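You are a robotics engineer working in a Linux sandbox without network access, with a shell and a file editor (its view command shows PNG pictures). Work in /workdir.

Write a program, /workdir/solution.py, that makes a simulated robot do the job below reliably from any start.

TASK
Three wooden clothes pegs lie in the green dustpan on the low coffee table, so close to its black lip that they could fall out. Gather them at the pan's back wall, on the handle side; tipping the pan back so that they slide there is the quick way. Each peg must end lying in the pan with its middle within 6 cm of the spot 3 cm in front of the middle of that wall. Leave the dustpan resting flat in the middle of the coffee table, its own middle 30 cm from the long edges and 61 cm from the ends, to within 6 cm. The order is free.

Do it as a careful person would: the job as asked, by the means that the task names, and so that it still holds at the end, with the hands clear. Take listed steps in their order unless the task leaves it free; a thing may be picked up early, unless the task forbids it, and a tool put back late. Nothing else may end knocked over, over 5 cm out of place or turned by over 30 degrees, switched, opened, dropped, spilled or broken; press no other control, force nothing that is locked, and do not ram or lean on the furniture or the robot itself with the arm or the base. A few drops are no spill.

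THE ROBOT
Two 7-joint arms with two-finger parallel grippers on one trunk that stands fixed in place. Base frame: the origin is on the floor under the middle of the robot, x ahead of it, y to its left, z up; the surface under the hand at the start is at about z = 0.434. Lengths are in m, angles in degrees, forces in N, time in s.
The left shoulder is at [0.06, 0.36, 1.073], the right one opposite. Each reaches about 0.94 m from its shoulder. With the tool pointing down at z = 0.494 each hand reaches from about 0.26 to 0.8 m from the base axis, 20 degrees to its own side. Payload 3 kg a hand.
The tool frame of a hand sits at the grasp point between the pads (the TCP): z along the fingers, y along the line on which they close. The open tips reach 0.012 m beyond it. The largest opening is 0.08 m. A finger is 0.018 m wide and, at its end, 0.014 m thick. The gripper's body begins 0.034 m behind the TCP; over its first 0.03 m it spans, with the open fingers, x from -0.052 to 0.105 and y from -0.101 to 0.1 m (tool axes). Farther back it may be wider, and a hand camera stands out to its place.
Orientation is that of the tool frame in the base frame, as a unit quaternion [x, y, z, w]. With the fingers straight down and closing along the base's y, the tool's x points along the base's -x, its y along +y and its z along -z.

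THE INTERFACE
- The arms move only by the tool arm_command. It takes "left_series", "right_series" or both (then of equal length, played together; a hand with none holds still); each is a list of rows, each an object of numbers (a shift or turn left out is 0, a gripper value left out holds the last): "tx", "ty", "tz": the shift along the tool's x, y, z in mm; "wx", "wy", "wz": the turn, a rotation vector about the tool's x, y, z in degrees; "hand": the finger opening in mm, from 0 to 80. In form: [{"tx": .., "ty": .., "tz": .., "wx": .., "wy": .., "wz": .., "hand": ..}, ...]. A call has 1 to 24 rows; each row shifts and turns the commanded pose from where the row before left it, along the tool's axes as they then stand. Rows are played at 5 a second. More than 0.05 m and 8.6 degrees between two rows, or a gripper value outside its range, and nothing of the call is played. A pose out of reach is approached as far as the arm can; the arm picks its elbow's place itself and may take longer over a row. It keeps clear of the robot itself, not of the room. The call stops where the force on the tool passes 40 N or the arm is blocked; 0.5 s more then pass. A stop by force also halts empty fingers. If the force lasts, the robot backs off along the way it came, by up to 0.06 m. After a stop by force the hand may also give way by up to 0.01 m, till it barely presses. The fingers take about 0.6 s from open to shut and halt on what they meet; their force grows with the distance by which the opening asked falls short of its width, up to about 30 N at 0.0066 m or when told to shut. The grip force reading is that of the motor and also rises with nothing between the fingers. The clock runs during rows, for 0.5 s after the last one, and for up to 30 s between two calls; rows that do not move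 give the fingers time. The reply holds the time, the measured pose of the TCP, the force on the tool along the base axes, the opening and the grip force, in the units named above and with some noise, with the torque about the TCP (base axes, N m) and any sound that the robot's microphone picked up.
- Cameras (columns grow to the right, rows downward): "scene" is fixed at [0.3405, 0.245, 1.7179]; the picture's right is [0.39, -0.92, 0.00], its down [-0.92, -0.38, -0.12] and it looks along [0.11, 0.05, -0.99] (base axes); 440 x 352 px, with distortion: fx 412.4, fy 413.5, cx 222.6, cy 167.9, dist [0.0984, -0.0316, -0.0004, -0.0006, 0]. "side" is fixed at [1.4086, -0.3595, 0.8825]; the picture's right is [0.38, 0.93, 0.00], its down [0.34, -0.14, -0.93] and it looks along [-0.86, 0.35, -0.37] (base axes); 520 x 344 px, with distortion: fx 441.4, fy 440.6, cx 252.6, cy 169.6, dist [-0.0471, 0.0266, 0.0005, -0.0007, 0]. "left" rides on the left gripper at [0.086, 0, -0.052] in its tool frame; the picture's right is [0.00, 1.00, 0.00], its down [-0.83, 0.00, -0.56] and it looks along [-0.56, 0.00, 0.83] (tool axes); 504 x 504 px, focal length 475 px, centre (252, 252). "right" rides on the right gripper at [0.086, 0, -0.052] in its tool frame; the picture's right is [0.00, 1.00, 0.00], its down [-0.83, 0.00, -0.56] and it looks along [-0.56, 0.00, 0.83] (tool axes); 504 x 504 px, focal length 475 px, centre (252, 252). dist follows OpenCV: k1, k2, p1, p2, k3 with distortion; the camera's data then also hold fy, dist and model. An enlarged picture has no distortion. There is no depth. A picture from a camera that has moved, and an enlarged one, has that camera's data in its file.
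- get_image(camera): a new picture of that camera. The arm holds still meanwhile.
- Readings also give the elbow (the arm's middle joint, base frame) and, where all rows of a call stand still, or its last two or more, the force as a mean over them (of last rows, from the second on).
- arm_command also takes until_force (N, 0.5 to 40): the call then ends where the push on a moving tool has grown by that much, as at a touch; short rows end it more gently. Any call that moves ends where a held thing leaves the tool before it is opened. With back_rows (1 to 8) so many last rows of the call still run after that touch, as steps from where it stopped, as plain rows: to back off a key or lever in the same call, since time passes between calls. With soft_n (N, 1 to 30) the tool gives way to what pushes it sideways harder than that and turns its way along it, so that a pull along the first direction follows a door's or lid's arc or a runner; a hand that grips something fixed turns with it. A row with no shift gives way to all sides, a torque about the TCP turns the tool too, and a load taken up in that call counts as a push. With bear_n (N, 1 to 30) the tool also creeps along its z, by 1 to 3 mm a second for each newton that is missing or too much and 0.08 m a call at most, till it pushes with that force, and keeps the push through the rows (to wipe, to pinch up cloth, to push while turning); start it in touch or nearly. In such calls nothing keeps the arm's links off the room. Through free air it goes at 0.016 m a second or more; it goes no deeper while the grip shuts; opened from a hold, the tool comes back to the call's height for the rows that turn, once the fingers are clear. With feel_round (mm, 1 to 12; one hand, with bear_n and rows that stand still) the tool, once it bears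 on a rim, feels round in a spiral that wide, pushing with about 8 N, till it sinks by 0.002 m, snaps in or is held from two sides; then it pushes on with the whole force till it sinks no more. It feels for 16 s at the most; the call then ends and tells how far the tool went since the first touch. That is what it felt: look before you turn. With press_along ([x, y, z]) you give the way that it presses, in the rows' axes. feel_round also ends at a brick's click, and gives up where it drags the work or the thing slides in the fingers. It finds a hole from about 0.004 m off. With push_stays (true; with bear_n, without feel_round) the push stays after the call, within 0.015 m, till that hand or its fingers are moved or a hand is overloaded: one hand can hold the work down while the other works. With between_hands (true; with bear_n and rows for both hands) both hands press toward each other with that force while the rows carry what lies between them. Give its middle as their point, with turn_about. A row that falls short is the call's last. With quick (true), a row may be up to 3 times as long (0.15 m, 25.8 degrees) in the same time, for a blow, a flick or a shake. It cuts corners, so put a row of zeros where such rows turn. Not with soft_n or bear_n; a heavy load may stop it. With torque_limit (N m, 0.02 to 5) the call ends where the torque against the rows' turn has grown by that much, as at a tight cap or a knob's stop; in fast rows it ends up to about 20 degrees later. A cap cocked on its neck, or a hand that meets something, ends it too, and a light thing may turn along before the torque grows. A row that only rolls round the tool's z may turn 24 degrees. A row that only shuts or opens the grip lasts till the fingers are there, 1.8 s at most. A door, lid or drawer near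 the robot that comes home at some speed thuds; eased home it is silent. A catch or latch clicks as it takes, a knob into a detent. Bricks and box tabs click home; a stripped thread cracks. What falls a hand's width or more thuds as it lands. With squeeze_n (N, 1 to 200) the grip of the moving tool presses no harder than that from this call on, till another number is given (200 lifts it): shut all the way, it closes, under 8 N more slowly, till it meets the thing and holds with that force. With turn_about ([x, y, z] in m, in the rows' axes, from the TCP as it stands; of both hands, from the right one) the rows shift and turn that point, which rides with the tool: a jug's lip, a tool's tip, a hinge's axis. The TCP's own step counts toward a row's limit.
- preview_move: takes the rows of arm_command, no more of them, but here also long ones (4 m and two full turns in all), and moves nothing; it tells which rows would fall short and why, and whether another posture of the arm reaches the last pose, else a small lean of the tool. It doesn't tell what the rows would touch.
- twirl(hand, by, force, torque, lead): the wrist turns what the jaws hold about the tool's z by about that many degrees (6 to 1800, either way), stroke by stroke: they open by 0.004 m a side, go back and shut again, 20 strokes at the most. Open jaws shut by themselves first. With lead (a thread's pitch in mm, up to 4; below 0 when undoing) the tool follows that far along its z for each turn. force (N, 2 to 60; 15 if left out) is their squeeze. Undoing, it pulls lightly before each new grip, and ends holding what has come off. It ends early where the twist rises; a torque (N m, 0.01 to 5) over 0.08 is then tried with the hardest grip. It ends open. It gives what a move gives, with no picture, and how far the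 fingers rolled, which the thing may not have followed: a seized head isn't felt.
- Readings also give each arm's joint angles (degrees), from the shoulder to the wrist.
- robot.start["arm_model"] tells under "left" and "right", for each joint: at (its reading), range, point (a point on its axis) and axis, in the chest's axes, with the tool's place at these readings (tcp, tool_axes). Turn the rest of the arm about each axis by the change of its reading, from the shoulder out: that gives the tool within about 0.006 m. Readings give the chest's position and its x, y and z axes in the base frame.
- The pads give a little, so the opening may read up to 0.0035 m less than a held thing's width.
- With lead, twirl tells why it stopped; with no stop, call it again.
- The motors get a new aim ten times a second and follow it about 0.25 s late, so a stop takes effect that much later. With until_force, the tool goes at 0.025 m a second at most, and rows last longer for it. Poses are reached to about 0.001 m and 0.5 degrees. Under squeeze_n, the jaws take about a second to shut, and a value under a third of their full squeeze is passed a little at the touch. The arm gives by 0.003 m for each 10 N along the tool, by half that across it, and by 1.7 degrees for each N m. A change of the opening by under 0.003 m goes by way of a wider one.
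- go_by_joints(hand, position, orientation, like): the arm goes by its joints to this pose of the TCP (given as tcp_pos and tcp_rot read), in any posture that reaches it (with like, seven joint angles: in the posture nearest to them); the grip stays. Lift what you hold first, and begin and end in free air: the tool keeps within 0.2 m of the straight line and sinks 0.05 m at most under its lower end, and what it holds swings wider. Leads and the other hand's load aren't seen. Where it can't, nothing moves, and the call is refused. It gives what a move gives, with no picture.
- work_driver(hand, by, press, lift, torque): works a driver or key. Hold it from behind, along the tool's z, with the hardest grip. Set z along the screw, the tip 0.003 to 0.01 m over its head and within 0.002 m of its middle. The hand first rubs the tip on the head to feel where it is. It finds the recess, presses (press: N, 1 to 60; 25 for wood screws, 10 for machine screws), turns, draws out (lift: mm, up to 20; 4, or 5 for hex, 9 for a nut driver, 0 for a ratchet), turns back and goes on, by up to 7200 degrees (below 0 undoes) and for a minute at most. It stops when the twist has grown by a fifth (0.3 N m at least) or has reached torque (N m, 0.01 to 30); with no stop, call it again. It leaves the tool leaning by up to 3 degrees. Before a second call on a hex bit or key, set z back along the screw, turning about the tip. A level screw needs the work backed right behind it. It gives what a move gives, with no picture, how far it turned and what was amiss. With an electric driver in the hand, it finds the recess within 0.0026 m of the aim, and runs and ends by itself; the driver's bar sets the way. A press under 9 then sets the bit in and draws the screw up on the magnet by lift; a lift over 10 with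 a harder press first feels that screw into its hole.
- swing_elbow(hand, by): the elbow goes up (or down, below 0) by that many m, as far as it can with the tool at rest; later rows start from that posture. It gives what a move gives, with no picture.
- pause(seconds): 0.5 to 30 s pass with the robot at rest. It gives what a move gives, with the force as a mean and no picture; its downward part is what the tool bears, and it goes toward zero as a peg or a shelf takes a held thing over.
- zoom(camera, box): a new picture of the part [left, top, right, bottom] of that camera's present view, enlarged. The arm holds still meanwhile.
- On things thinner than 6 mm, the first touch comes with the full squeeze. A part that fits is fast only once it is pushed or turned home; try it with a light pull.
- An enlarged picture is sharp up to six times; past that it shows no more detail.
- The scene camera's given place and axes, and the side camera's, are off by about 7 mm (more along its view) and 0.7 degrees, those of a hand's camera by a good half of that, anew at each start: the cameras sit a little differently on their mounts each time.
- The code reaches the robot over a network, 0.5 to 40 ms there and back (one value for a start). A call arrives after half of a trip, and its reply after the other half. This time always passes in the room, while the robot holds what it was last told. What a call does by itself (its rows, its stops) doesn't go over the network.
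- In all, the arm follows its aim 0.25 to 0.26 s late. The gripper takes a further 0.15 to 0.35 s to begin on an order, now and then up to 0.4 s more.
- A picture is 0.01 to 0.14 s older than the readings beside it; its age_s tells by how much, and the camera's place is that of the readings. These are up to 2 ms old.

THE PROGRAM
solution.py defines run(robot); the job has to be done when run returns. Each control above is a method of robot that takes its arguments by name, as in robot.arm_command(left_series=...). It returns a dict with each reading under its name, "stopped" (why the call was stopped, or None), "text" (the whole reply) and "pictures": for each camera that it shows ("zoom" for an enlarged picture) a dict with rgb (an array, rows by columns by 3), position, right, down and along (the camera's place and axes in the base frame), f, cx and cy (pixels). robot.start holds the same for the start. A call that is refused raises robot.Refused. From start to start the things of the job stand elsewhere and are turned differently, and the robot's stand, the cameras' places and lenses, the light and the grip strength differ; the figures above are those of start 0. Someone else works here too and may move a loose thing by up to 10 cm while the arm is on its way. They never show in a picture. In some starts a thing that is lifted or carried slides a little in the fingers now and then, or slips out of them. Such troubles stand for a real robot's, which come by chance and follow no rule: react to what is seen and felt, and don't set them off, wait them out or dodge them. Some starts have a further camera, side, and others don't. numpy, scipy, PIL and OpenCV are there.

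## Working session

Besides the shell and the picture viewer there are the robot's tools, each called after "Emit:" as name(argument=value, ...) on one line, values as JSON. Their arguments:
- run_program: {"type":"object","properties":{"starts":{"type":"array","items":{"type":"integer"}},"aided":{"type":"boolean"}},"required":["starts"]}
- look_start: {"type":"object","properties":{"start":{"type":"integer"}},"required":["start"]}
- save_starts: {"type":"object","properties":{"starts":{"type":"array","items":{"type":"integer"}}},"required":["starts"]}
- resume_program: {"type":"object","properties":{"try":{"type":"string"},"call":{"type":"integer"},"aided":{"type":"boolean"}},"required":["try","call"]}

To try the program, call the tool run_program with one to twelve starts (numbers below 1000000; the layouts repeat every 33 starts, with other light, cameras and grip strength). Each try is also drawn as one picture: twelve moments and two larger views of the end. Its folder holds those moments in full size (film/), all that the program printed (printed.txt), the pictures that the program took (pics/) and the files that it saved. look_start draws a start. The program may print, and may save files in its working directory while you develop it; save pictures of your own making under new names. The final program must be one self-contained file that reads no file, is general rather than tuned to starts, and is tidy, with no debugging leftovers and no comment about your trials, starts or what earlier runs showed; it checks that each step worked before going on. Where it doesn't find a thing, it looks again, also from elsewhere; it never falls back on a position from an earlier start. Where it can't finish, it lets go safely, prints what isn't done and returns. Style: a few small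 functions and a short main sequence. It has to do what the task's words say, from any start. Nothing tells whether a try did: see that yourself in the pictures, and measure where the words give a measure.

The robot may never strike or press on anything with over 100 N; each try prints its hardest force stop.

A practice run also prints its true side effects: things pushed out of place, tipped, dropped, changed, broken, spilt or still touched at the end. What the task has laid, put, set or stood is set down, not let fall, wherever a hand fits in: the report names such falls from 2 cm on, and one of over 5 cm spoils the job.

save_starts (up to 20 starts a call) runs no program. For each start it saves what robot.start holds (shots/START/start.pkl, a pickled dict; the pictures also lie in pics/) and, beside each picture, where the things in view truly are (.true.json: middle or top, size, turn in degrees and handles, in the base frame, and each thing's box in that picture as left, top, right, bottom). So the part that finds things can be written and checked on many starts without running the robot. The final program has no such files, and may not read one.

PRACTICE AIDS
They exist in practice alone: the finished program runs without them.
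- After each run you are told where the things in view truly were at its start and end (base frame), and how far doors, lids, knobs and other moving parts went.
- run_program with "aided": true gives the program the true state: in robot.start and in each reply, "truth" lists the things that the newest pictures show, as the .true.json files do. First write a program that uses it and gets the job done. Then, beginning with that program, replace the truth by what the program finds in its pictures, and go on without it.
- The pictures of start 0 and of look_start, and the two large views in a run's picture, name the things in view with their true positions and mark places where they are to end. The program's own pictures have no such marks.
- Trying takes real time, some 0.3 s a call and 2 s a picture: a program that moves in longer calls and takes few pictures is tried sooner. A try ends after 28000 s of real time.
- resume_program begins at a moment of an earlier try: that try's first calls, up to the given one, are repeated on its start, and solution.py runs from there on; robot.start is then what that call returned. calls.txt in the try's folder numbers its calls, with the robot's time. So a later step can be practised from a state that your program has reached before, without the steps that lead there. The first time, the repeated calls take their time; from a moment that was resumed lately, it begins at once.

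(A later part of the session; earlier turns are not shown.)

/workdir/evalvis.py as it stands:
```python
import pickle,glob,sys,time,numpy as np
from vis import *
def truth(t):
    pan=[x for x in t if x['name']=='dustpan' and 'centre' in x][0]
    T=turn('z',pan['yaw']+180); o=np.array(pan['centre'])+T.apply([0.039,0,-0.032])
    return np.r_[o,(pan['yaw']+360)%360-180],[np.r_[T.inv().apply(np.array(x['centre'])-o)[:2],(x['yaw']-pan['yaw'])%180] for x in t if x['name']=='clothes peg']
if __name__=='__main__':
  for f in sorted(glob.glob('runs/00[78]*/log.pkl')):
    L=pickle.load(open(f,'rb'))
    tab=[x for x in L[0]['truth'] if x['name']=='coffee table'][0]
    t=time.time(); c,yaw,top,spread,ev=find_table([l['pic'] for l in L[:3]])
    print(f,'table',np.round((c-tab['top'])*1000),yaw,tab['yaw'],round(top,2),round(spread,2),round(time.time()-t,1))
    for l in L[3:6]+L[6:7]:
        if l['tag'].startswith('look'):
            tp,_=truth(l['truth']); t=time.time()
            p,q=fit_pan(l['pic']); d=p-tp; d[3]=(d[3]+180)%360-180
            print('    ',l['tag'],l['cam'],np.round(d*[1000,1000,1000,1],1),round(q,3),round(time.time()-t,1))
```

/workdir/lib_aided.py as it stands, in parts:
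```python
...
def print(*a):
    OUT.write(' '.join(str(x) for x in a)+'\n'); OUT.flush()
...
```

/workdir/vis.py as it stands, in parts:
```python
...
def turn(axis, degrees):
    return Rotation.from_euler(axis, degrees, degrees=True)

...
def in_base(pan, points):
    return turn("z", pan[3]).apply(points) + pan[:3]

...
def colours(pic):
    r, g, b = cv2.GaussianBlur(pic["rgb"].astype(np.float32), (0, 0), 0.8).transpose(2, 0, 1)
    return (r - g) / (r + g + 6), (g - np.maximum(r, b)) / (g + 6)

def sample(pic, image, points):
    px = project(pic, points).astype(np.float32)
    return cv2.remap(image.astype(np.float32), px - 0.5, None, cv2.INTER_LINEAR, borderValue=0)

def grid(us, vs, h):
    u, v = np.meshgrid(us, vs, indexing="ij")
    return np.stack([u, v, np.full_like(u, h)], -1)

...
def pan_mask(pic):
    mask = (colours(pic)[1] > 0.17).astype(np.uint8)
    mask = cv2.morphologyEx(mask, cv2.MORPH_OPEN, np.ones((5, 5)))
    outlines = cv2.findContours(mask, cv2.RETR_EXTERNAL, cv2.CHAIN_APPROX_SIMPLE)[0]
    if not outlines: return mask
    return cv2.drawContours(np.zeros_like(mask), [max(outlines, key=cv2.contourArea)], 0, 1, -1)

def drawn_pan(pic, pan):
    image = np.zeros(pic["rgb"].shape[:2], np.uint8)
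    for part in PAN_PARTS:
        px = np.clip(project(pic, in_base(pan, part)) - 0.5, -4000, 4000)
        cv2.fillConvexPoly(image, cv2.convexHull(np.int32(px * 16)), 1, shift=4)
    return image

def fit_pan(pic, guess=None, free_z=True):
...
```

View /tmp/m.png

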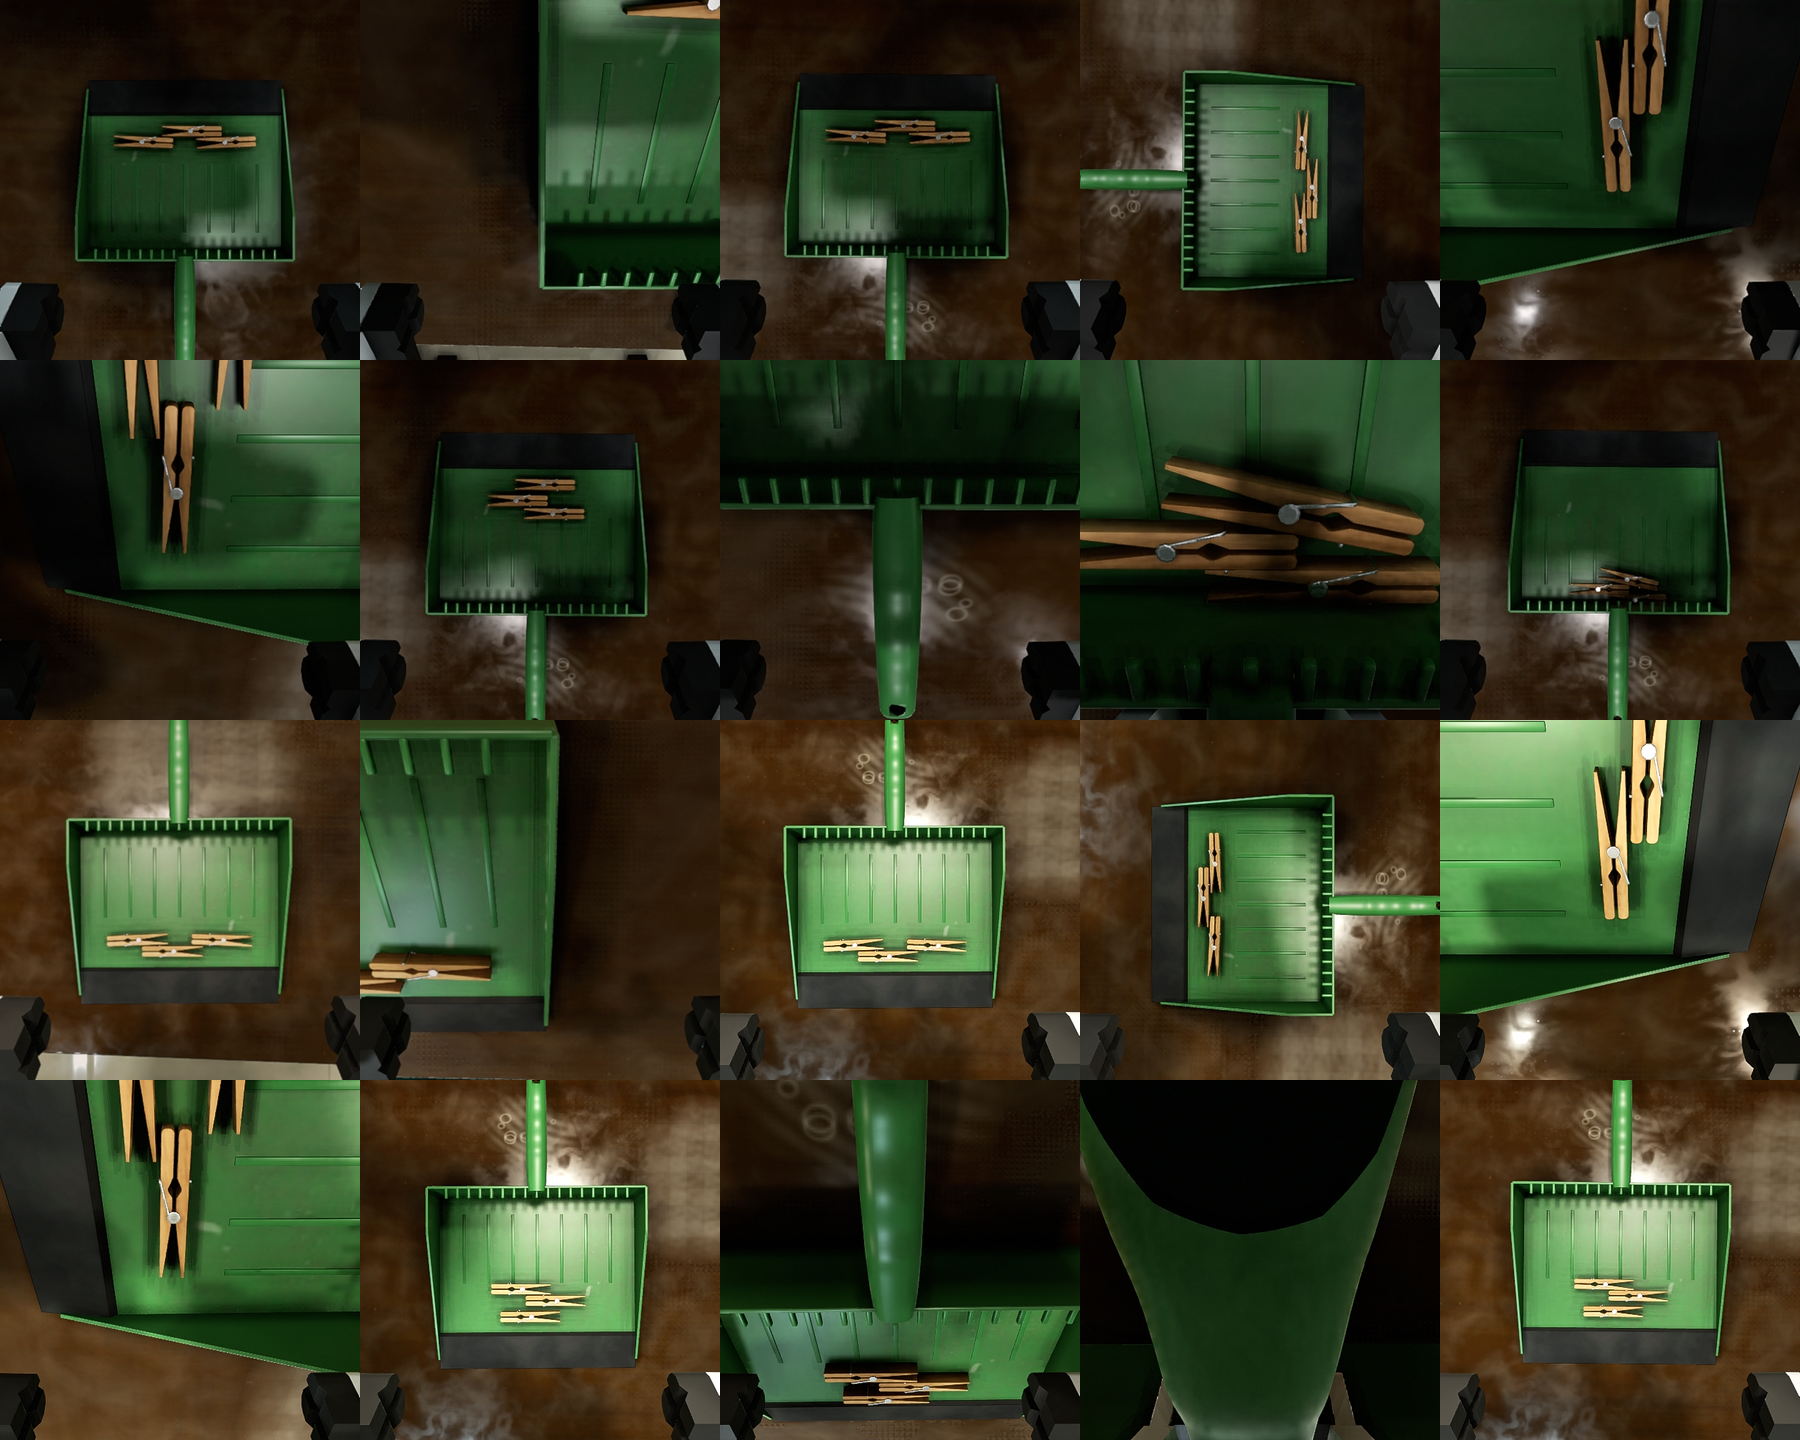

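```bash
cd /workdir && cat runs/008_start9/printed.txt | head -20; ls runs/008_start9 runs/008_start9/pics | head -50; head -20 runs/008_start9/calls.txt | cut -c1-200; cat summ.py | head -30
```

```text
runs/008_start9:
calls.txt
film
film.png
log.pkl
pics
printed.txt
solution.py
trace.txt

runs/008_start9/pics:
000_left.json
000_left.png
000_right.json
000_right.png
000_scene.json
000_scene.png
000_side.json
000_side.png
004_scene.json
004_scene.png
005_left.json
005_left.png
006_right.json
006_right.png
008_right.json
008_right.png
010_right.json
010_right.png
027_left.json
027_left.png
029_left.json
029_left.png
031_left.json
031_left.png
044_left.json
044_left.png
056_left.json
056_left.png
058_left.json
058_left.png
070_left.json
070_left.png
079_left.json
079_left.png
1 3.4 s arm_command
2 5.9 s arm_command
3 5.9 s get_image
4 5.9 s get_image
5 5.9 s get_image
6 8.4 s arm_command
7 8.4 s get_image
8 10.4 s arm_command
9 10.4 s get_image
10 11.9 s arm_command
11 15.8 s arm_command
12 17.5 s arm_command
13 22.8 s arm_command
14 23.7 s arm_command
15 24.6 s arm_command
16 26.3 s arm_command
17 27.6 s arm_command
18 29.1 s arm_command
19 32.8 s arm_command
20 35.5 s arm_command
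import pickle,json,glob,numpy as np
from PIL import Image
for i in range(33):
    s=pickle.load(open(f'shots/{i}/start.pkl','rb'))
    th={}
    for f in glob.glob(f'shots/{i}/pics/*.true.json'):
        for t in json.load(open(f))['things']:
            th[(t['name'],str(t.get('centre',t.get('top'))))]=t
    tab=[t for t in th.values() if t['name']=='coffee table']
    pan=[t for t in th.values() if t['name']=='dustpan' and 'centre' in t]
    pant=[t for t in th.values() if t['name']=='dustpan' and 'top' in t]
    oth=[(t['name'],t.get('centre',t.get('top'))) for t in th.values() if t['name'] not in('dustpan','coffee table','clothes peg')]
    print(i,list(s['pictures']),'T',[(t['top'],t['size'],t['yaw']) for t in tab],'P',[(t['centre'],t['size'],t['yaw'],t['handles']) for t in pan],[(t['top'],t['size']) for t in pant],oth)
    print('    L',s['left_tcp_pos'],s['left_tcp_rot'],'R',s['right_tcp_pos'],s['right_tcp_rot'],s['chest position'], s['pictures']['scene']['position'],s['pictures']['scene']['rgb'].shape)
```

```bash
cd /workdir && cat > pegs_dev.py <<'E'
import pickle,glob,time
from vis import *
from evalvis import truth
from PIL import Image
CELL=0.001
def rect(pic,pan):
    cells=grid(np.arange(-0.22,0.02,CELL),np.arange(-0.13,0.13,CELL),0.013)
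    pts=in_base(pan,cells.reshape(-1,3)).reshape(cells.shape)
    return cells,pts
tiles=[]
for f in sorted(glob.glob('runs/00[78]*/log.pkl')):
    L=pickle.load(open(f,'rb'))
    for l in (L[3],L[9],L[12]) if len(L)>12 else (L[3],):
        pic=l['pic']
        try: pan,q=fit_pan(pic)
        except Exception as e: print(f,e); continue
        if q<0.9: continue
        cells,pts=rect(pic,pan)
        rgb=sample(pic,pic['rgb'],pts)
        red,green=colours(pic)
        r=sample(pic,red,pts)
        m=np.clip((r+0.1)/0.2,0,1)*255
        tiles.append(np.vstack([rgb,np.dstack([m]*3)]).astype(np.uint8))
n=7
while len(tiles)%n: tiles.append(np.zeros_like(tiles[0]))
im=np.vstack([np.hstack(tiles[i:i+n]) for i in range(0,len(tiles),n)])
Image.fromarray(im).save('/tmp/m.png'); print(im.shape)
E
python3 pegs_dev.py
```

```text
(1920, 1820, 3)
```

View /tmp/m.png

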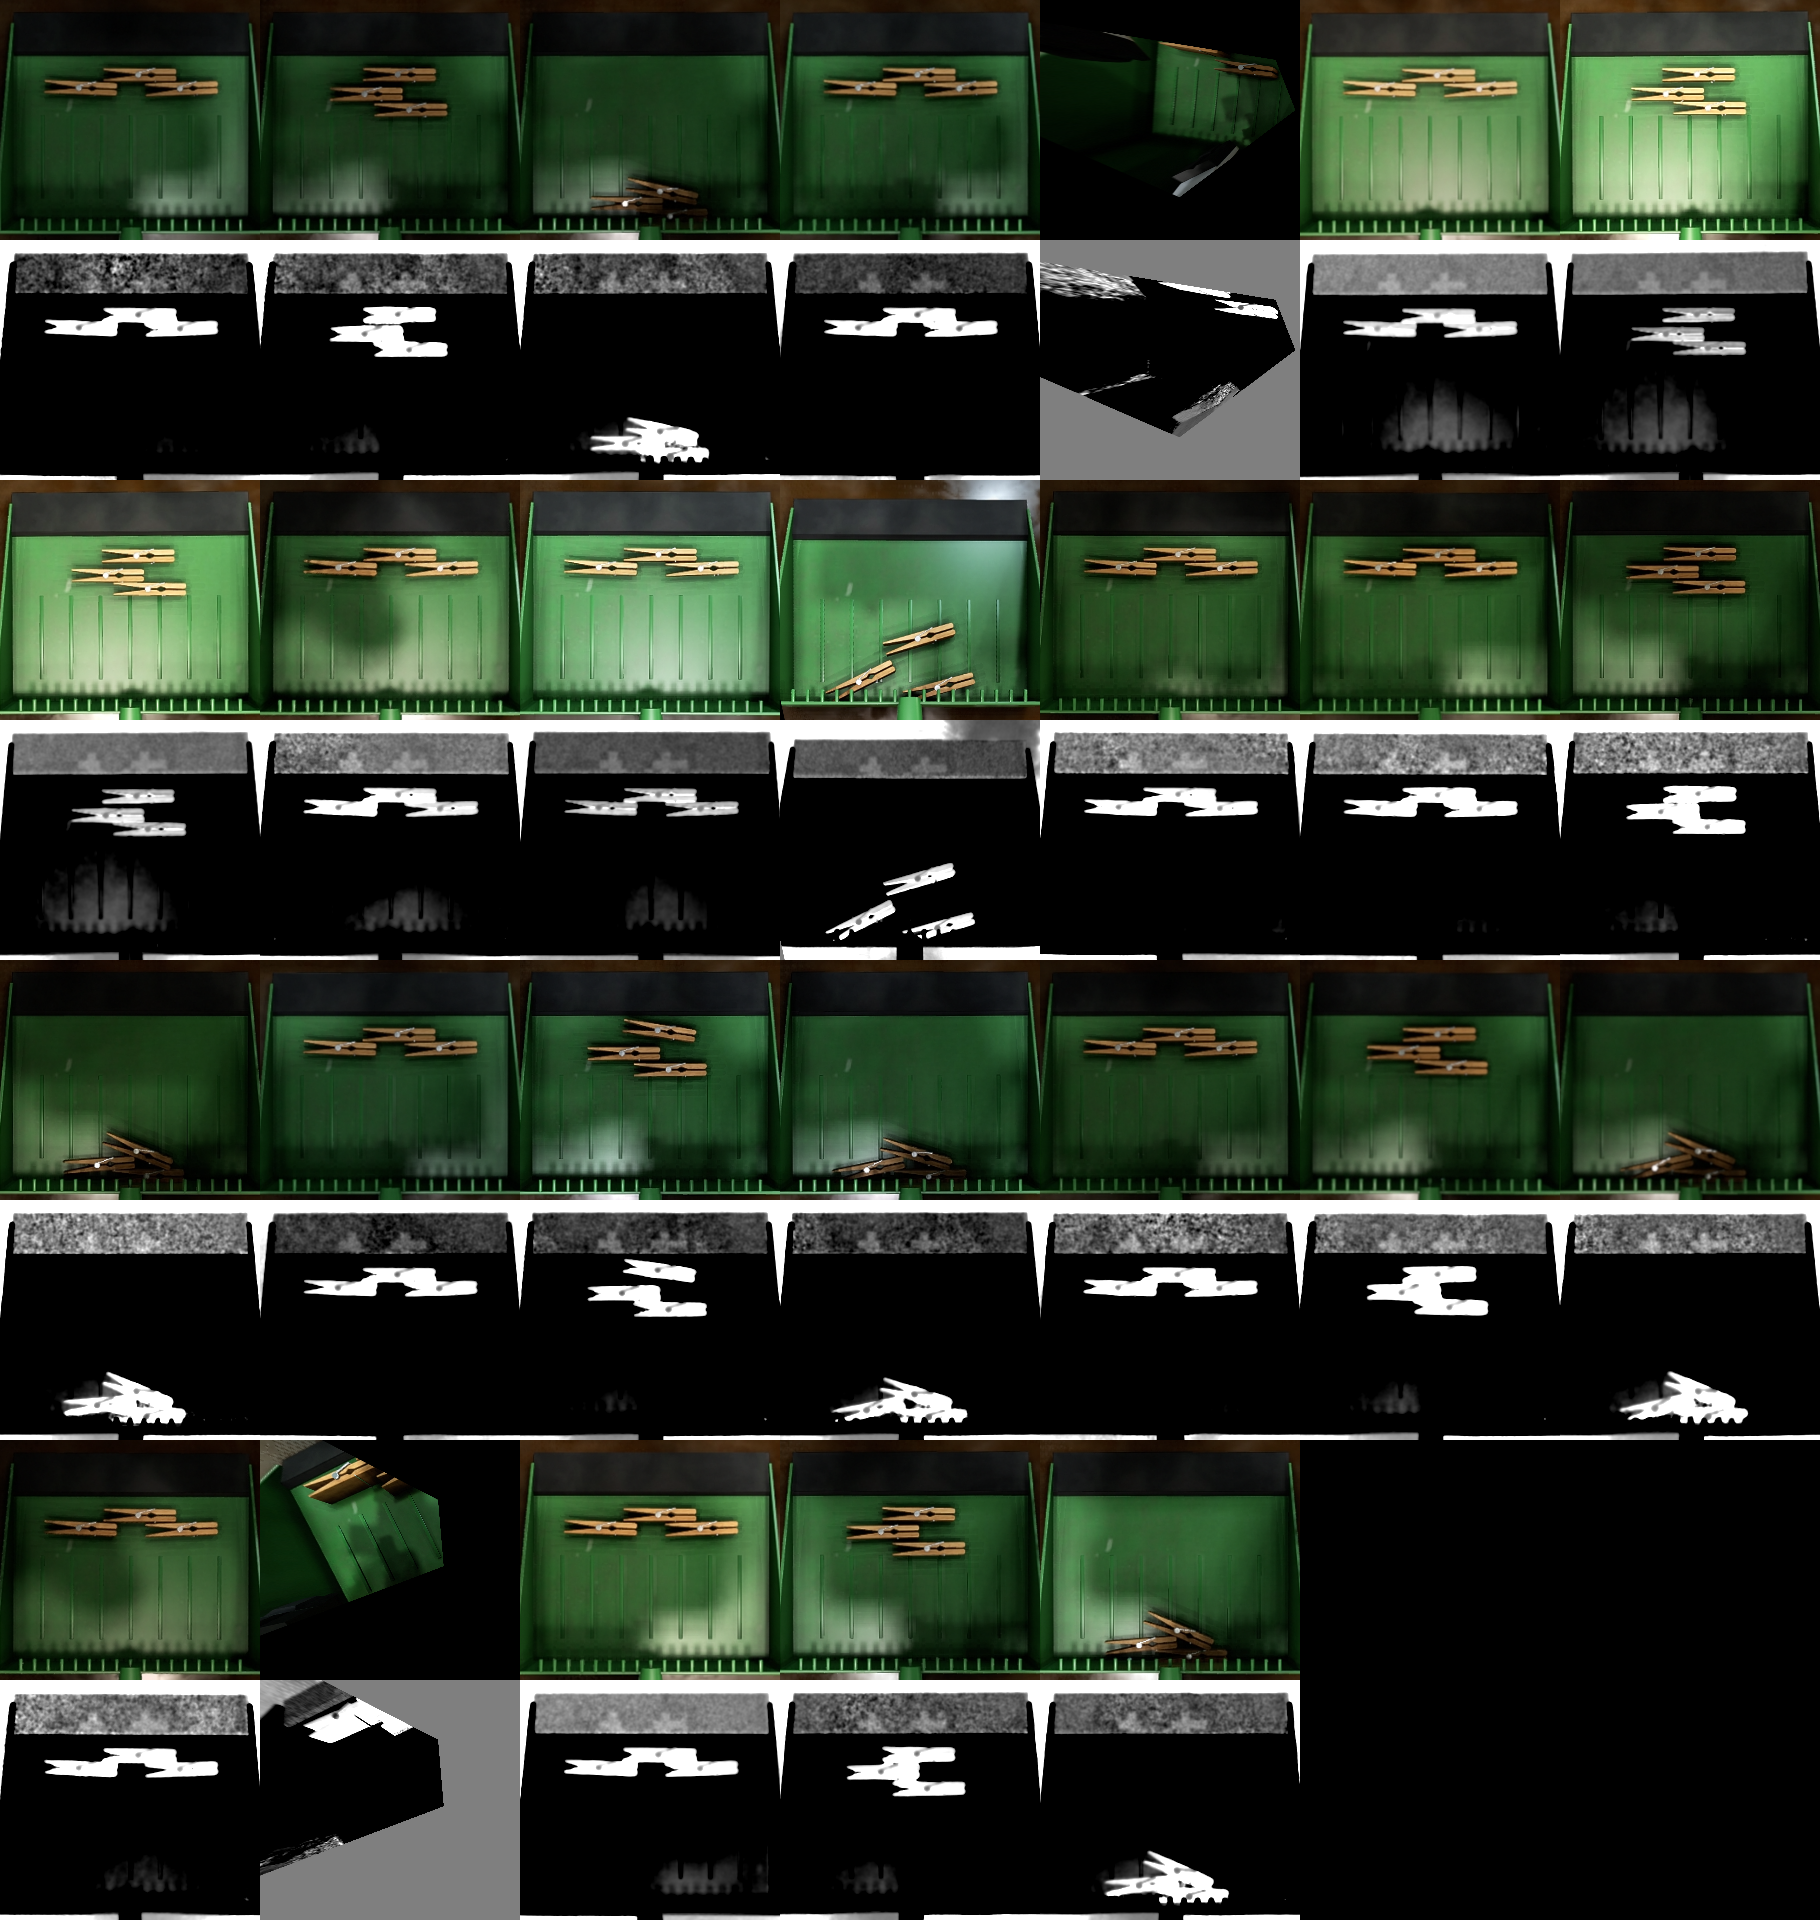

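```bash
cd /workdir && cat > pegs_dev.py <<'E'
import pickle,glob,time
from vis import *
from evalvis import truth
from PIL import Image
CELL=0.0015
def bar(shape,middle,size,yaw):
    """rows run along x/u, columns along y/v"""
    box=cv2.boxPoints((tuple(map(float,middle[::-1])),(size[1]-1,size[0]-1),-float(yaw)))
    return cv2.fillConvexPoly(np.zeros(shape,np.float32),np.int32(box*16),1,shift=4)
def best_bar(ev,size,yaws):
    n=int(np.hypot(*size))//2*2+3
    ks=[bar((n,n),(n//2,n//2),size,a) for a in yaws]
    scores=np.array([cv2.filter2D(ev,-1,k/k.sum(),borderType=cv2.BORDER_CONSTANT) for k in ks])
    a,i,j=np.unravel_index(scores.argmax(),scores.shape)
    return (i,j),yaws[a],scores.max()
def find_pegs(pic,pan):
    cells=grid(np.arange(-0.163,0.003,CELL),np.arange(-0.114,0.114,CELL),0.013)
    pts=in_base(pan,cells.reshape(-1,3)).reshape(cells.shape)
    r,g,b=sample(pic,cv2.GaussianBlur(pic['rgb'].astype(np.float32),(0,0),0.8),pts).transpose(2,0,1)
    wood=(r-g+0.25*(r-b))/(r+g+6)>0.025
    size=np.array([0.072,0.013])/CELL
    found=[]
    for k in range(12):
        found=found[-2:]
        taken=sum((bar(wood.shape,m,size+(0,2),a) for m,a,_ in found),np.zeros(wood.shape))>0
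        ev=np.where(taken,-0.5,np.where(wood,1,-1)).astype(np.float32)
        found.append(best_bar(ev,size,np.arange(0,180,5)))
    return [(cells[m][0],cells[m][1],a,s) for m,a,s in found],wood,found
if __name__=='__main__':
  tiles=[]
  for f in sorted(glob.glob('runs/00[78]*/log.pkl')):
    L=pickle.load(open(f,'rb'))
    for l in (L[3],L[9],L[12]) if len(L)>12 else (L[3],):
        pic=l['pic']
        try: pan,q=fit_pan(pic)
        except Exception as e: print(f,e); continue
        if q<0.9 or abs(pan[2]-0.434)>0.03: continue
        t=time.time(); pegs,wood,found=find_pegs(pic,pan)
        tp,tq=truth(l['truth'])
        err=[]
        for p in tq:
            b=min(pegs,key=lambda q:np.hypot(q[0]-p[0],q[1]-p[1]))
            err.append((round((b[0]-p[0])*1000),round((b[1]-p[1])*1000),round((b[2]-p[2]+90)%180-90),round(float(b[3]),2)))
        print(f[5:17],err,round(time.time()-t,2))
        im=np.dstack([wood*120]*3).astype(np.uint8)
        for c,(m,a,s) in enumerate(found): im[...,c]+=(bar(wood.shape,m,np.array([0.072,0.013])/CELL,a)*130).astype(np.uint8)
        tiles.append(cv2.resize(im,None,fx=1.6,fy=1.6))
  n=7
  while len(tiles)%n: tiles.append(np.zeros_like(tiles[0]))
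  im=np.vstack([np.hstack(tiles[i:i+n]) for i in range(0,len(tiles),n)])
  Image.fromarray(im).save('/tmp/m.png'); print(im.shape)
E
python3 pegs_dev.py
cat > near_dev.py <<'E'
import pickle,glob,time
from vis import *
from evalvis import truth
for f in sorted(glob.glob('runs/00[78]*/log.pkl')):
    L=pickle.load(open(f,'rb'))
    for l in L:
        if not l['tag'].startswith('near'): continue
        tp,_=truth(l['truth']); pic=l['pic']
        mask=pan_mask(pic); d=drawn_pan(pic,tp)
        iou=(mask&d).sum()/max((mask|d).sum(),1)
        p,q=fit_pan(pic,tp+[0.004,-0.004,0.003,0.5]); e=p-tp
        print(f[5:17],l['tag'],round(iou,3),round(q,3),np.round(e*[1000,1000,1000,1],1))
E
python3 near_dev.py
```

```text
007_start4/l [(-2, 2, -3, 0.82), (-1, 0, 0, 0.9), (0, 3, 3, 0.85)] 4.66
007_start4/l [(0, 0, 0, 0.89), (0, 0, 0, 0.92), (0, 1, 0, 0.93)] 5.04
007_start4/l [(-1, -1, 1, 0.35), (-2, 2, 2, 0.75), (-7, 1, -5, 0.37)] 4.6
008_start0/l [(0, 1, -3, 0.8), (-1, 0, 0, 0.91), (0, 1, 3, 0.83)] 5.05
008_start0/l [(-16, 143, -2, 0.38), (-3, 84, -4, 0.38), (-37, 73, -5, 0.38)] 5.25
008_start13/ [(-1, 1, -3, 0.78), (-1, -1, 0, 0.79), (-1, 0, -2, 0.76)] 5.17
008_start13/ [(-1, 0, 0, 0.58), (-1, 0, 0, 0.71), (-2, -1, 0, 0.58)] 4.82
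008_start13/ [(-2, 0, 0, 0.62), (0, 0, -1, 0.72), (-2, -1, 0, 0.58)] 5.87
008_start2/l [(-2, 1, -3, 0.84), (-1, 1, 0, 0.92), (-1, 2, 3, 0.72)] 4.67
008_start23/ [(-2, 1, -3, 0.54), (-1, 0, 0, 0.66), (-1, 1, -2, 0.55)] 4.33
008_start23/ [(0, 0, -1, 0.58), (0, 0, -1, 0.74), (0, 1, 0, 0.41)] 4.37
008_start24/ [(-2, 2, -3, 0.82), (-1, 0, 0, 0.87), (0, 1, 3, 0.8)] 4.23
008_start3/l [(-2, 1, -3, 0.83), (-2, 0, 0, 0.92), (0, 1, -2, 0.92)] 4.59
008_start3/l [(-11, 9, 25, 0.87), (8, 2, 25, 0.59), (-2, -1, 0, 0.85)] 4.82
008_start3/l [(-2, 1, 6, 0.61), (-2, 1, 2, 0.74), (-4, 0, -5, 0.68)] 4.95
008_start31/ [(-2, 1, 2, 0.74), (-2, 0, 0, 0.83), (0, 0, -2, 0.83)] 5.24
008_start31/ [(-2, -1, 0, 0.87), (-1, -1, -1, 0.85), (-1, 0, 0, 0.85)] 5.64
008_start31/ [(-1, 2, -2, 0.62), (6, 15, -8, 0.77), (5, 12, -25, 0.2)] 5.27
008_start5/l [(-2, 1, -3, 0.87), (-2, 0, 0, 0.89), (0, 0, -2, 0.88)] 5.68
008_start5/l [(-2, 2, 0, 0.94), (-2, 1, -1, 0.95), (-1, 1, 1, 0.95)] 5.81
008_start5/l [(-1, 3, -3, 0.76), (-1, 2, -3, 0.89), (-2, 1, 0, 0.48)] 5.64
008_start7/l [(-2, 1, 2, 0.88), (-1, 2, -5, 0.88), (0, 2, 3, 0.73)] 3.86
008_start7/l [(-30, 160, -43, -0.03), (-17, 103, -44, -0.03), (-52, 92, -45, -0.03)] 4.14
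008_start9/l [(-2, 1, 2, 0.86), (-2, 0, 0, 0.88), (0, 1, -2, 0.89)] 4.0
008_start9/l [(-1, 0, 0, 0.89), (0, -1, 1, 0.88), (-2, -1, 0, 0.84)] 4.28
008_start9/l [(-2, 2, 0, 0.66), (6, 12, -7, 0.78), (4, 12, -20, 0.21)] 4.08
(712, 1701, 3)
007_start4/l near_wall 0.913 0.965 [-11.6   2.9   4.7   0.3]
007_start4/l near_peg 0.826 0.856 [ 4.  -4.   2.4  0. ]
007_start4/l near_peg 0.843 0.847 [ 1.4  4.2  3.9 -0.3]
007_start4/l near_handle 0.959 0.989 [ 0.5 -1.5 -4.3 -0.3]
008_start0/l near_wall 0.916 0.986 [-20.4  -2.7  18.6   0.1]
008_start0/l near_peg 0.767 0.859 [ 8.1 -5.4 -2.4 -0.3]
008_start0/l near_peg 0.784 0.842 [ 2.8  3.8 -4.9 -0.1]
008_start0/l near_handle 0.737 0.799 [ 5.5  7.4 -2.3 -0.1]
008_start13/ near_wall 0.797 0.921 [-10.5   2.5  -4.2   0.8]
008_start13/ near_peg 0.83 0.866 [-7.5  5.7  7.3  0.2]
008_start13/ near_peg 0.846 0.865 [-3.9 -4.5  7.3  0. ]
008_start13/ near_handle 0.833 0.898 [ 15.   -1.5 -14.9   0.2]
008_start2/l near_wall 0.907 0.949 [-3.9 -4.2 10.4 -0.5]
008_start2/l near_peg 0.822 0.864 [ 9.1 -3.8  3.2  0.4]
008_start2/l near_peg 0.763 0.814 [ 0.2  2.3 -6.3  0.5]
008_start2/l near_handle 0.934 0.992 [  0.1   1.2 -12.1   0.4]
008_start23/ near_wall 0.72 0.786 [ -5.7   0.1 -10.3   0.2]
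008_start23/ near_peg 0.846 0.877 [ 3.6 -1.7 -0.9  0.5]
008_start23/ near_peg 0.832 0.924 [  9.9 -90.1 -55.2  18.1]
008_start23/ near_handle 0.823 0.913 [-39.4   3.9  21.   11.4]
008_start24/ near_wall 0.93 0.976 [-16.2  -1.4   9.1   0.2]
008_start24/ near_peg 0.841 0.856 [  3.1 -12.5   9.5   0.6]
008_start24/ near_peg 0.766 0.802 [4.2 5.9 3.1 0.4]
008_start24/ near_handle 0.812 0.837 [ 2.1  0.6 -4.4  0.3]
008_start3/l near_wall 0.968 0.97 [-0.8 -0.1  0.4 -0.2]
008_start3/l near_peg 0.83 0.859 [ 4.8 -4.4  8.2  0.1]
008_start3/l near_peg 0.798 0.82 [4.  4.  3.5 0.1]
008_start3/l near_handle 0.948 0.979 [ 3.6  1.7 -4.3 -0.3]
008_start31/ near_wall 0.934 0.954 [-2.6  0.7  4.4  0.6]
008_start31/ near_peg 0.834 0.866 [ 3.9 -3.1  8.6 -0.2]
008_start31/ near_peg 0.767 0.789 [ 3.6  0.1  3.5 -0.3]
008_start31/ near_handle 0.948 0.994 [ 5.5  1.8 -4.7 -0.3]
008_start5/l near_wall 0.902 0.962 [-9.4  2.2 -0.7  0.2]
008_start5/l near_peg 0.84 0.854 [ 3.4 -5.9  8.4  0.3]
008_start5/l near_peg 0.773 0.807 [ 4.1 -0.8  4.3 -0. ]
008_start5/l near_handle 0.966 0.993 [ 4.5  0.2 -4.5 -0.3]
008_start7/l near_wall 0.88 0.945 [ 6.1 -2.5 -7.  -0.7]
008_start7/l near_peg 0.853 0.871 [ 6.5 -3.8  4.1 -0.1]
008_start7/l near_peg 0.867 0.915 [ 8.3  3.5 -2.4  0.1]
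008_start7/l near_handle 0.779 0.896 [ 87.8 -15.9  -0.8 -21. ]
008_start9/l near_wall 0.891 0.901 [-7.  -0.2  4.5  0.2]
008_start9/l near_peg 0.83 0.873 [ 4.1 -5.4  1.5 -0.5]
008_start9/l near_peg 0.838 0.848 [ 2.8  2.9  4.  -0.3]
008_start9/l near_handle 0.938 0.991 [ 1.2 -3.6 -3.2 -0.7]
```

View /tmp/m.png

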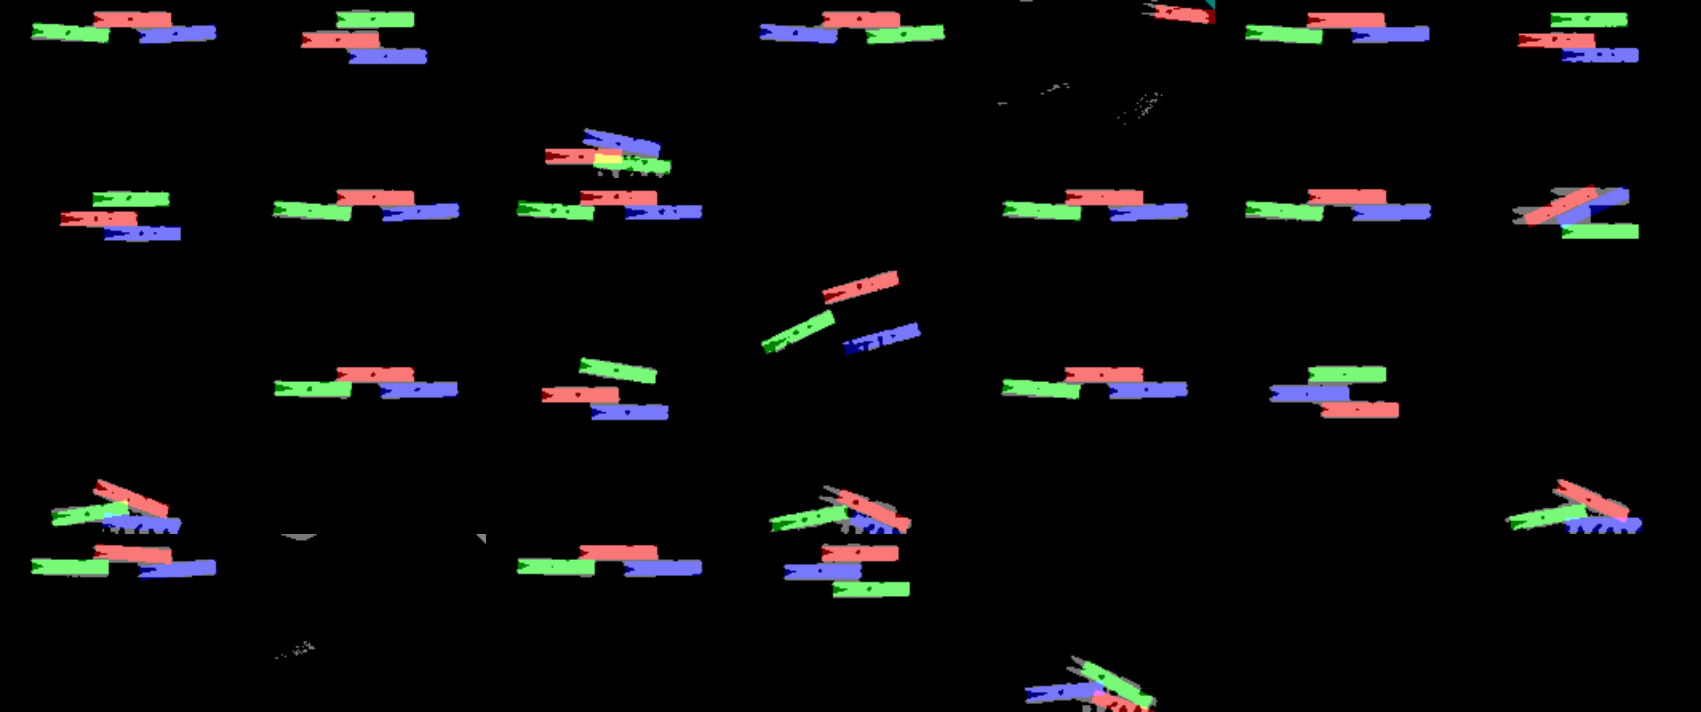

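```bash
cd /workdir && cat > pegs_dev.py <<'E'
import pickle,glob,time
from vis import *
from evalvis import truth
from PIL import Image
PEG_LENGTH,PEG_WIDTH=0.072,0.0135
def find_pegs(pic,pan):
    cell=0.002
    cells=grid(np.arange(-0.162,0.003,cell),np.arange(-0.114,0.115,cell),0.013)
    pts=in_base(pan,cells.reshape(-1,3)).reshape(cells.shape)
    r,g,b=sample(pic,cv2.GaussianBlur(pic['rgb'].astype(np.float32),(0,0),0.8),pts).transpose(2,0,1)
    wood=cells[(r-g+0.25*(r-b))/(r+g+6)>0.025][:,:2]
    area=PEG_LENGTH*PEG_WIDTH/cell**2
    if not area<len(wood)<5*area: return None
    apart=wood[:,None]-wood
    bars,covers=[],[]
    for yaw in range(0,180,5):
        local=np.abs(apart@turn('z',yaw).as_matrix()[:2,:2])
        cover=(local[...,0]<PEG_LENGTH/2)&(local[...,1]<PEG_WIDTH/2)
        full=cover.sum(1)>0.5*area
        bars+=[(u,v,yaw) for u,v in wood[full]]; covers+=list(cover[full])
    covers=np.float32(covers)
    picks=np.random.default_rng(0).integers(len(bars),size=(200,3))
    for _ in range(9):
        free=1-covers[picks[:,1:]].max(1)
        picks=np.c_[picks[:,1:],(free@covers.T).argmax(1)]
    best=picks[covers[picks].max(1).sum(1).argmax()]
    own=(covers[best]*(covers[best].sum(0)==1)).sum(1)/area
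    left=(1-covers[best].max(0)).sum()/area
    return [(*bars[i],o) for i,o in zip(best,own)],left,len(bars),len(wood)/area
if __name__=='__main__':
  for f in sorted(glob.glob('runs/00[78]*/log.pkl')):
    L=pickle.load(open(f,'rb'))
    for l in (L[3],L[9],L[12]) if len(L)>12 else (L[3],):
        pic=l['pic']
        try: pan,q=fit_pan(pic)
        except Exception as e: print(f,e); continue
        if q<0.9 or abs(pan[2]-0.434)>0.02: continue
        t=time.time(); res=find_pegs(pic,pan)
        if res is None: print(f,'none'); continue
        pegs,left,n,w=res
        tp,tq=truth(l['truth'])
        err=[]
        for p in tq:
            b=min(pegs,key=lambda q:np.hypot(q[0]-p[0],q[1]-p[1]))
            err.append((round((b[0]-p[0])*1000),round((b[1]-p[1])*1000),round((b[2]-p[2]+90)%180-90),round(float(b[3]),2)))
        print(f[5:17],err,round(left,2),n,round(w,2),round(time.time()-t,2))
E
python3 pegs_dev.py
cat > near_dev.py <<'E'
import pickle,glob,time
from vis import *
from evalvis import truth
def refit(pic,pan):
    mask=pan_mask(pic)
    def misfit(s):
        d=drawn_pan(pic,pan+[s[0],s[1],0,0])
        return cv2.countNonZero(d^mask)/max(cv2.countNonZero(d|mask),1)
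    f=minimize(misfit,[0,0],method='Nelder-Mead',options=dict(initial_simplex=[[0,0],[0.01,0],[0,0.01]],xatol=1e-3,fatol=1e-3))
    return f.x,1-f.fun
rng=np.random.default_rng(0)
for f in sorted(glob.glob('runs/00[78]*/log.pkl')):
    L=pickle.load(open(f,'rb'))
    for i,l in enumerate(L):
        if l['tag']=='look': 
            try: pan,q=fit_pan(l['pic'])
            except: q=0
        if not l['tag'].startswith('near') or q<0.9: continue
        pic=l['pic']; pan2=np.r_[pan[:2],0.434,pan[3]]
        s,iou=refit(pic,pan2)
        det=[]
        for dist in (0.03,0.05,0.09):
            c=0
            for a in np.arange(8)*np.pi/4:
                s2,i2=refit(pic,pan2+[dist*np.cos(a),dist*np.sin(a),0,0]); c+=np.linalg.norm(s2)>0.02 or i2<0.65
            det.append(int(c))
        print(f[5:17],l['tag'],np.round(s*1000),round(iou,2),det)
E
python3 near_dev.py
```

```text
007_start4/l [(-1, 2, 2, 0.93), (-2, 3, 0, 0.96), (-1, 2, -2, 0.98)] 0.29 7124 3.16 1.12
007_start4/l [(-1, 2, 0, 0.98), (-1, 1, 0, 0.98), (0, 2, 0, 0.98)] 0.47 14603 3.41 1.45
007_start4/l [(-2, 3, 1, 0.82), (-1, 2, -3, 0.88), (-3, 2, 0, 0.7)] 0.37 11128 2.85 0.79
008_start0/l [(-1, 2, 2, 0.93), (-2, 1, 0, 0.95), (-1, 2, -2, 0.96)] 0.31 7028 3.16 0.59
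runs/008_start0/log.pkl none
008_start13/ [(-1, 0, 2, 0.91), (0, 1, 0, 0.88), (-1, 2, -2, 0.88)] 0.2 5958 2.95 0.65
008_start13/ [(-2, 0, 0, 0.87), (-2, 2, 0, 0.88), (-2, 1, 0, 0.83)] 0.04 5837 2.63 0.39
008_start13/ [(-2, 0, 0, 0.83), (-1, 1, -1, 0.91), (-2, 1, 0, 0.84)] 0.07 7126 2.64 0.41
008_start2/l [(-1, 3, 2, 0.93), (-2, 2, 0, 0.95), (-2, 2, -2, 0.91)] 0.27 6358 3.06 0.52
008_start23/ [(-1, 2, 2, 0.77), (0, 1, 0, 0.75), (-1, 4, -2, 0.77)] 0.05 3301 2.42 0.33
008_start23/ [(-1, 1, -1, 0.77), (-1, 1, -1, 0.86), (-1, 4, 0, 0.69)] 0.19 1936 2.5 0.3
008_start24/ [(-1, 2, 2, 0.92), (-2, 1, 0, 0.95), (-1, 2, -2, 0.95)] 0.21 6424 3.03 0.53
008_start3/l [(-1, 2, 2, 0.95), (-2, 1, 0, 0.98), (-1, 2, -2, 0.98)] 0.38 8237 3.3 0.74
008_start3/l [(-2, 1, 0, 0.98), (-2, 0, 0, 0.98), (-3, 1, 0, 0.98)] 0.42 14284 3.35 1.06
008_start3/l [(-2, 1, 1, 0.87), (-1, 0, 2, 0.88), (-3, 2, 0, 0.83)] 0.41 12866 3.06 0.68
008_start31/ [(-1, 2, 2, 0.89), (-2, 1, 0, 0.95), (-1, 2, -2, 0.95)] 0.24 6222 3.02 0.48
008_start31/ [(-1, 2, 0, 0.95), (-2, 0, -1, 0.93), (-1, 2, 0, 0.93)] 0.43 9096 3.24 0.51
008_start31/ [(-2, 3, -2, 0.77), (-1, 2, 2, 0.82), (-3, 1, 0, 0.76)] 0.28 6888 2.67 0.39
008_start5/l [(-1, 2, 2, 0.94), (-2, 1, 0, 0.97), (-1, 2, -2, 0.98)] 0.34 7480 3.23 0.65
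008_start5/l [(-2, 3, 0, 0.99), (-2, 2, -1, 0.99), (0, 2, 1, 1.0)] 0.66 17108 3.64 1.51
008_start5/l [(-2, 3, -3, 0.89), (-3, 0, 2, 0.89), (-3, 2, 0, 0.84)] 0.46 13383 3.11 0.89
008_start7/l [(-1, 3, 2, 0.96), (-2, 2, 0, 0.96), (-2, 2, -2, 0.94)] 0.35 7530 3.21 0.56
runs/008_start7/log.pkl none
008_start9/l [(-1, 2, 2, 0.95), (-2, 3, 0, 0.98), (-1, 2, -2, 0.98)] 0.32 7651 3.23 0.55
008_start9/l [(-1, 1, 0, 0.95), (-1, 1, 1, 0.96), (-2, 1, 0, 0.95)] 0.34 13078 3.2 0.95
008_start9/l [(-2, 7, 0, 0.9), (0, 3, -2, 0.85), (-1, 1, 0, 0.73)] 0.33 10511 2.86 0.51
007_start4/l near_wall [-6. -1.] 0.96 [8, 8, 8]
007_start4/l near_peg [ 1. -0.] 0.85 [6, 7, 8]
007_start4/l near_peg [-1.  3.] 0.84 [8, 8, 8]
007_start4/l near_handle [-1.  0.] 0.98 [7, 6, 8]
008_start0/l near_wall [ 4. -2.] 0.97 [8, 8, 8]
008_start0/l near_peg [13. -2.] 0.86 [7, 7, 8]
008_start0/l near_peg [ 9. 14.] 0.84 [7, 8, 8]
008_start13/ near_wall [-10.   1.] 0.92 [8, 7, 8]
008_start13/ near_peg [-8.  2.] 0.87 [8, 8, 8]
008_start13/ near_peg [-4.  7.] 0.86 [8, 8, 8]
008_start13/ near_handle [2. 3.] 0.85 [8, 8, 8]
008_start2/l near_wall [-2.  6.] 0.94 [8, 8, 8]
008_start2/l near_peg [11. -4.] 0.86 [5, 8, 8]
008_start2/l near_peg [2. 6.] 0.81 [7, 7, 8]
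008_start23/ near_wall [-14.   2.] 0.78 [7, 7, 7]
008_start23/ near_peg [ 5. -7.] 0.88 [8, 8, 8]
008_start23/ near_peg [ 1. -5.] 0.83 [6, 8, 8]
008_start24/ near_wall [-6.  0.] 0.97 [8, 8, 8]
008_start24/ near_peg [ 2. -8.] 0.86 [7, 7, 8]
008_start24/ near_peg [ 5. -2.] 0.8 [8, 7, 8]
008_start3/l near_wall [-3.  1.] 0.97 [8, 8, 8]
008_start3/l near_peg [1. 0.] 0.86 [6, 7, 8]
008_start3/l near_peg [ 1. -3.] 0.82 [6, 7, 8]
008_start3/l near_handle [-1. -1.] 0.97 [8, 6, 8]
008_start31/ near_wall [-1. -1.] 0.95 [8, 8, 8]
008_start31/ near_peg [-3.  4.] 0.87 [7, 8, 8]
008_start31/ near_peg [-2. -5.] 0.79 [6, 7, 8]
008_start31/ near_handle [-0. -0.] 0.99 [8, 7, 8]
008_start5/l near_wall [-8. -2.] 0.96 [8, 8, 8]
008_start5/l near_peg [-4.  3.] 0.85 [6, 8, 8]
008_start5/l near_peg [-3. -5.] 0.81 [6, 7, 8]
008_start5/l near_handle [-3. -0.] 0.99 [8, 6, 8]
008_start7/l near_wall [-3. -4.] 0.94 [8, 8, 8]
008_start7/l near_peg [ 5. -2.] 0.87 [8, 7, 8]
008_start7/l near_peg [11.  5.] 0.91 [7, 8, 8]
008_start9/l near_wall [-8. -1.] 0.9 [7, 7, 8]
008_start9/l near_peg [ 3. -2.] 0.87 [7, 7, 8]
008_start9/l near_peg [1. 1.] 0.85 [7, 8, 8]
008_start9/l near_handle [-0. -2.] 0.99 [7, 6, 8]
```

```bash
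cd /workdir && cat > cal_dev.py <<'E'
import pickle,glob,time
from vis import *
from evalvis import truth
for f in sorted(glob.glob('runs/00[78]*/log.pkl')):
    L=pickle.load(open(f,'rb'))
    a,b=L[5],L[6]; tp,_=truth(a['truth'])
    p,_=fit_pan(a['pic']); q,_=fit_pan(b['pic'])
    w=1j; c=(complex(*q[:2])-w*complex(*p[:2]))/(1-w)
    T=turn('z',-tp[3])
    e=lambda x: np.round(T.apply([x[0]-tp[0],x[1]-tp[1],0])[:2]*1000,1)
    print(f[5:17],e(p),e(q),'->',e((c.real,c.imag)),round(p[2],3),round(q[2],3))
E
python3 cal_dev.py
```

```text
007_start4/l [ 2.1 -2.1] [0.6 0.4] -> [ 0.1 -1.6] 0.432 0.43
008_start0/l [-4.7 -5.2] [ 7.5 -5.6] -> [1.6 0.6] 0.426 0.426
008_start13/ [-1.8  3.9] [-2.1 -3.9] -> [ 1.9 -0.1] 0.43 0.431
008_start2/l [-2.4  4.7] [-5.4 -0.8] -> [-1.2  0.5] 0.427 0.427
008_start23/ [ 1.4 -6.1] [6.4 0.9] -> [ 0.4 -0.1] 0.436 0.436
008_start24/ [-1.8  4.7] [-5.  -2.1] -> [ 0.  -0.3] 0.434 0.433
008_start3/l [2.1 3.3] [0.1 3.7] -> [0.9 2.5] 0.43 0.43
008_start31/ [4.4 1.4] [0.8 5.5] -> [0.6 1.6] 0.432 0.432
008_start5/l [ 5.6 -0.6] [0.2 3.7] -> [ 0.8 -1.2] 0.435 0.433
008_start7/l [-1.3  2.2] [-2.4 -1.3] -> [-0.1 -0.1] 0.434 0.434
008_start9/l [ 0.6 -1.5] [ 0.7 -2.3] -> [ 1.1 -1.9] 0.433 0.432
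```

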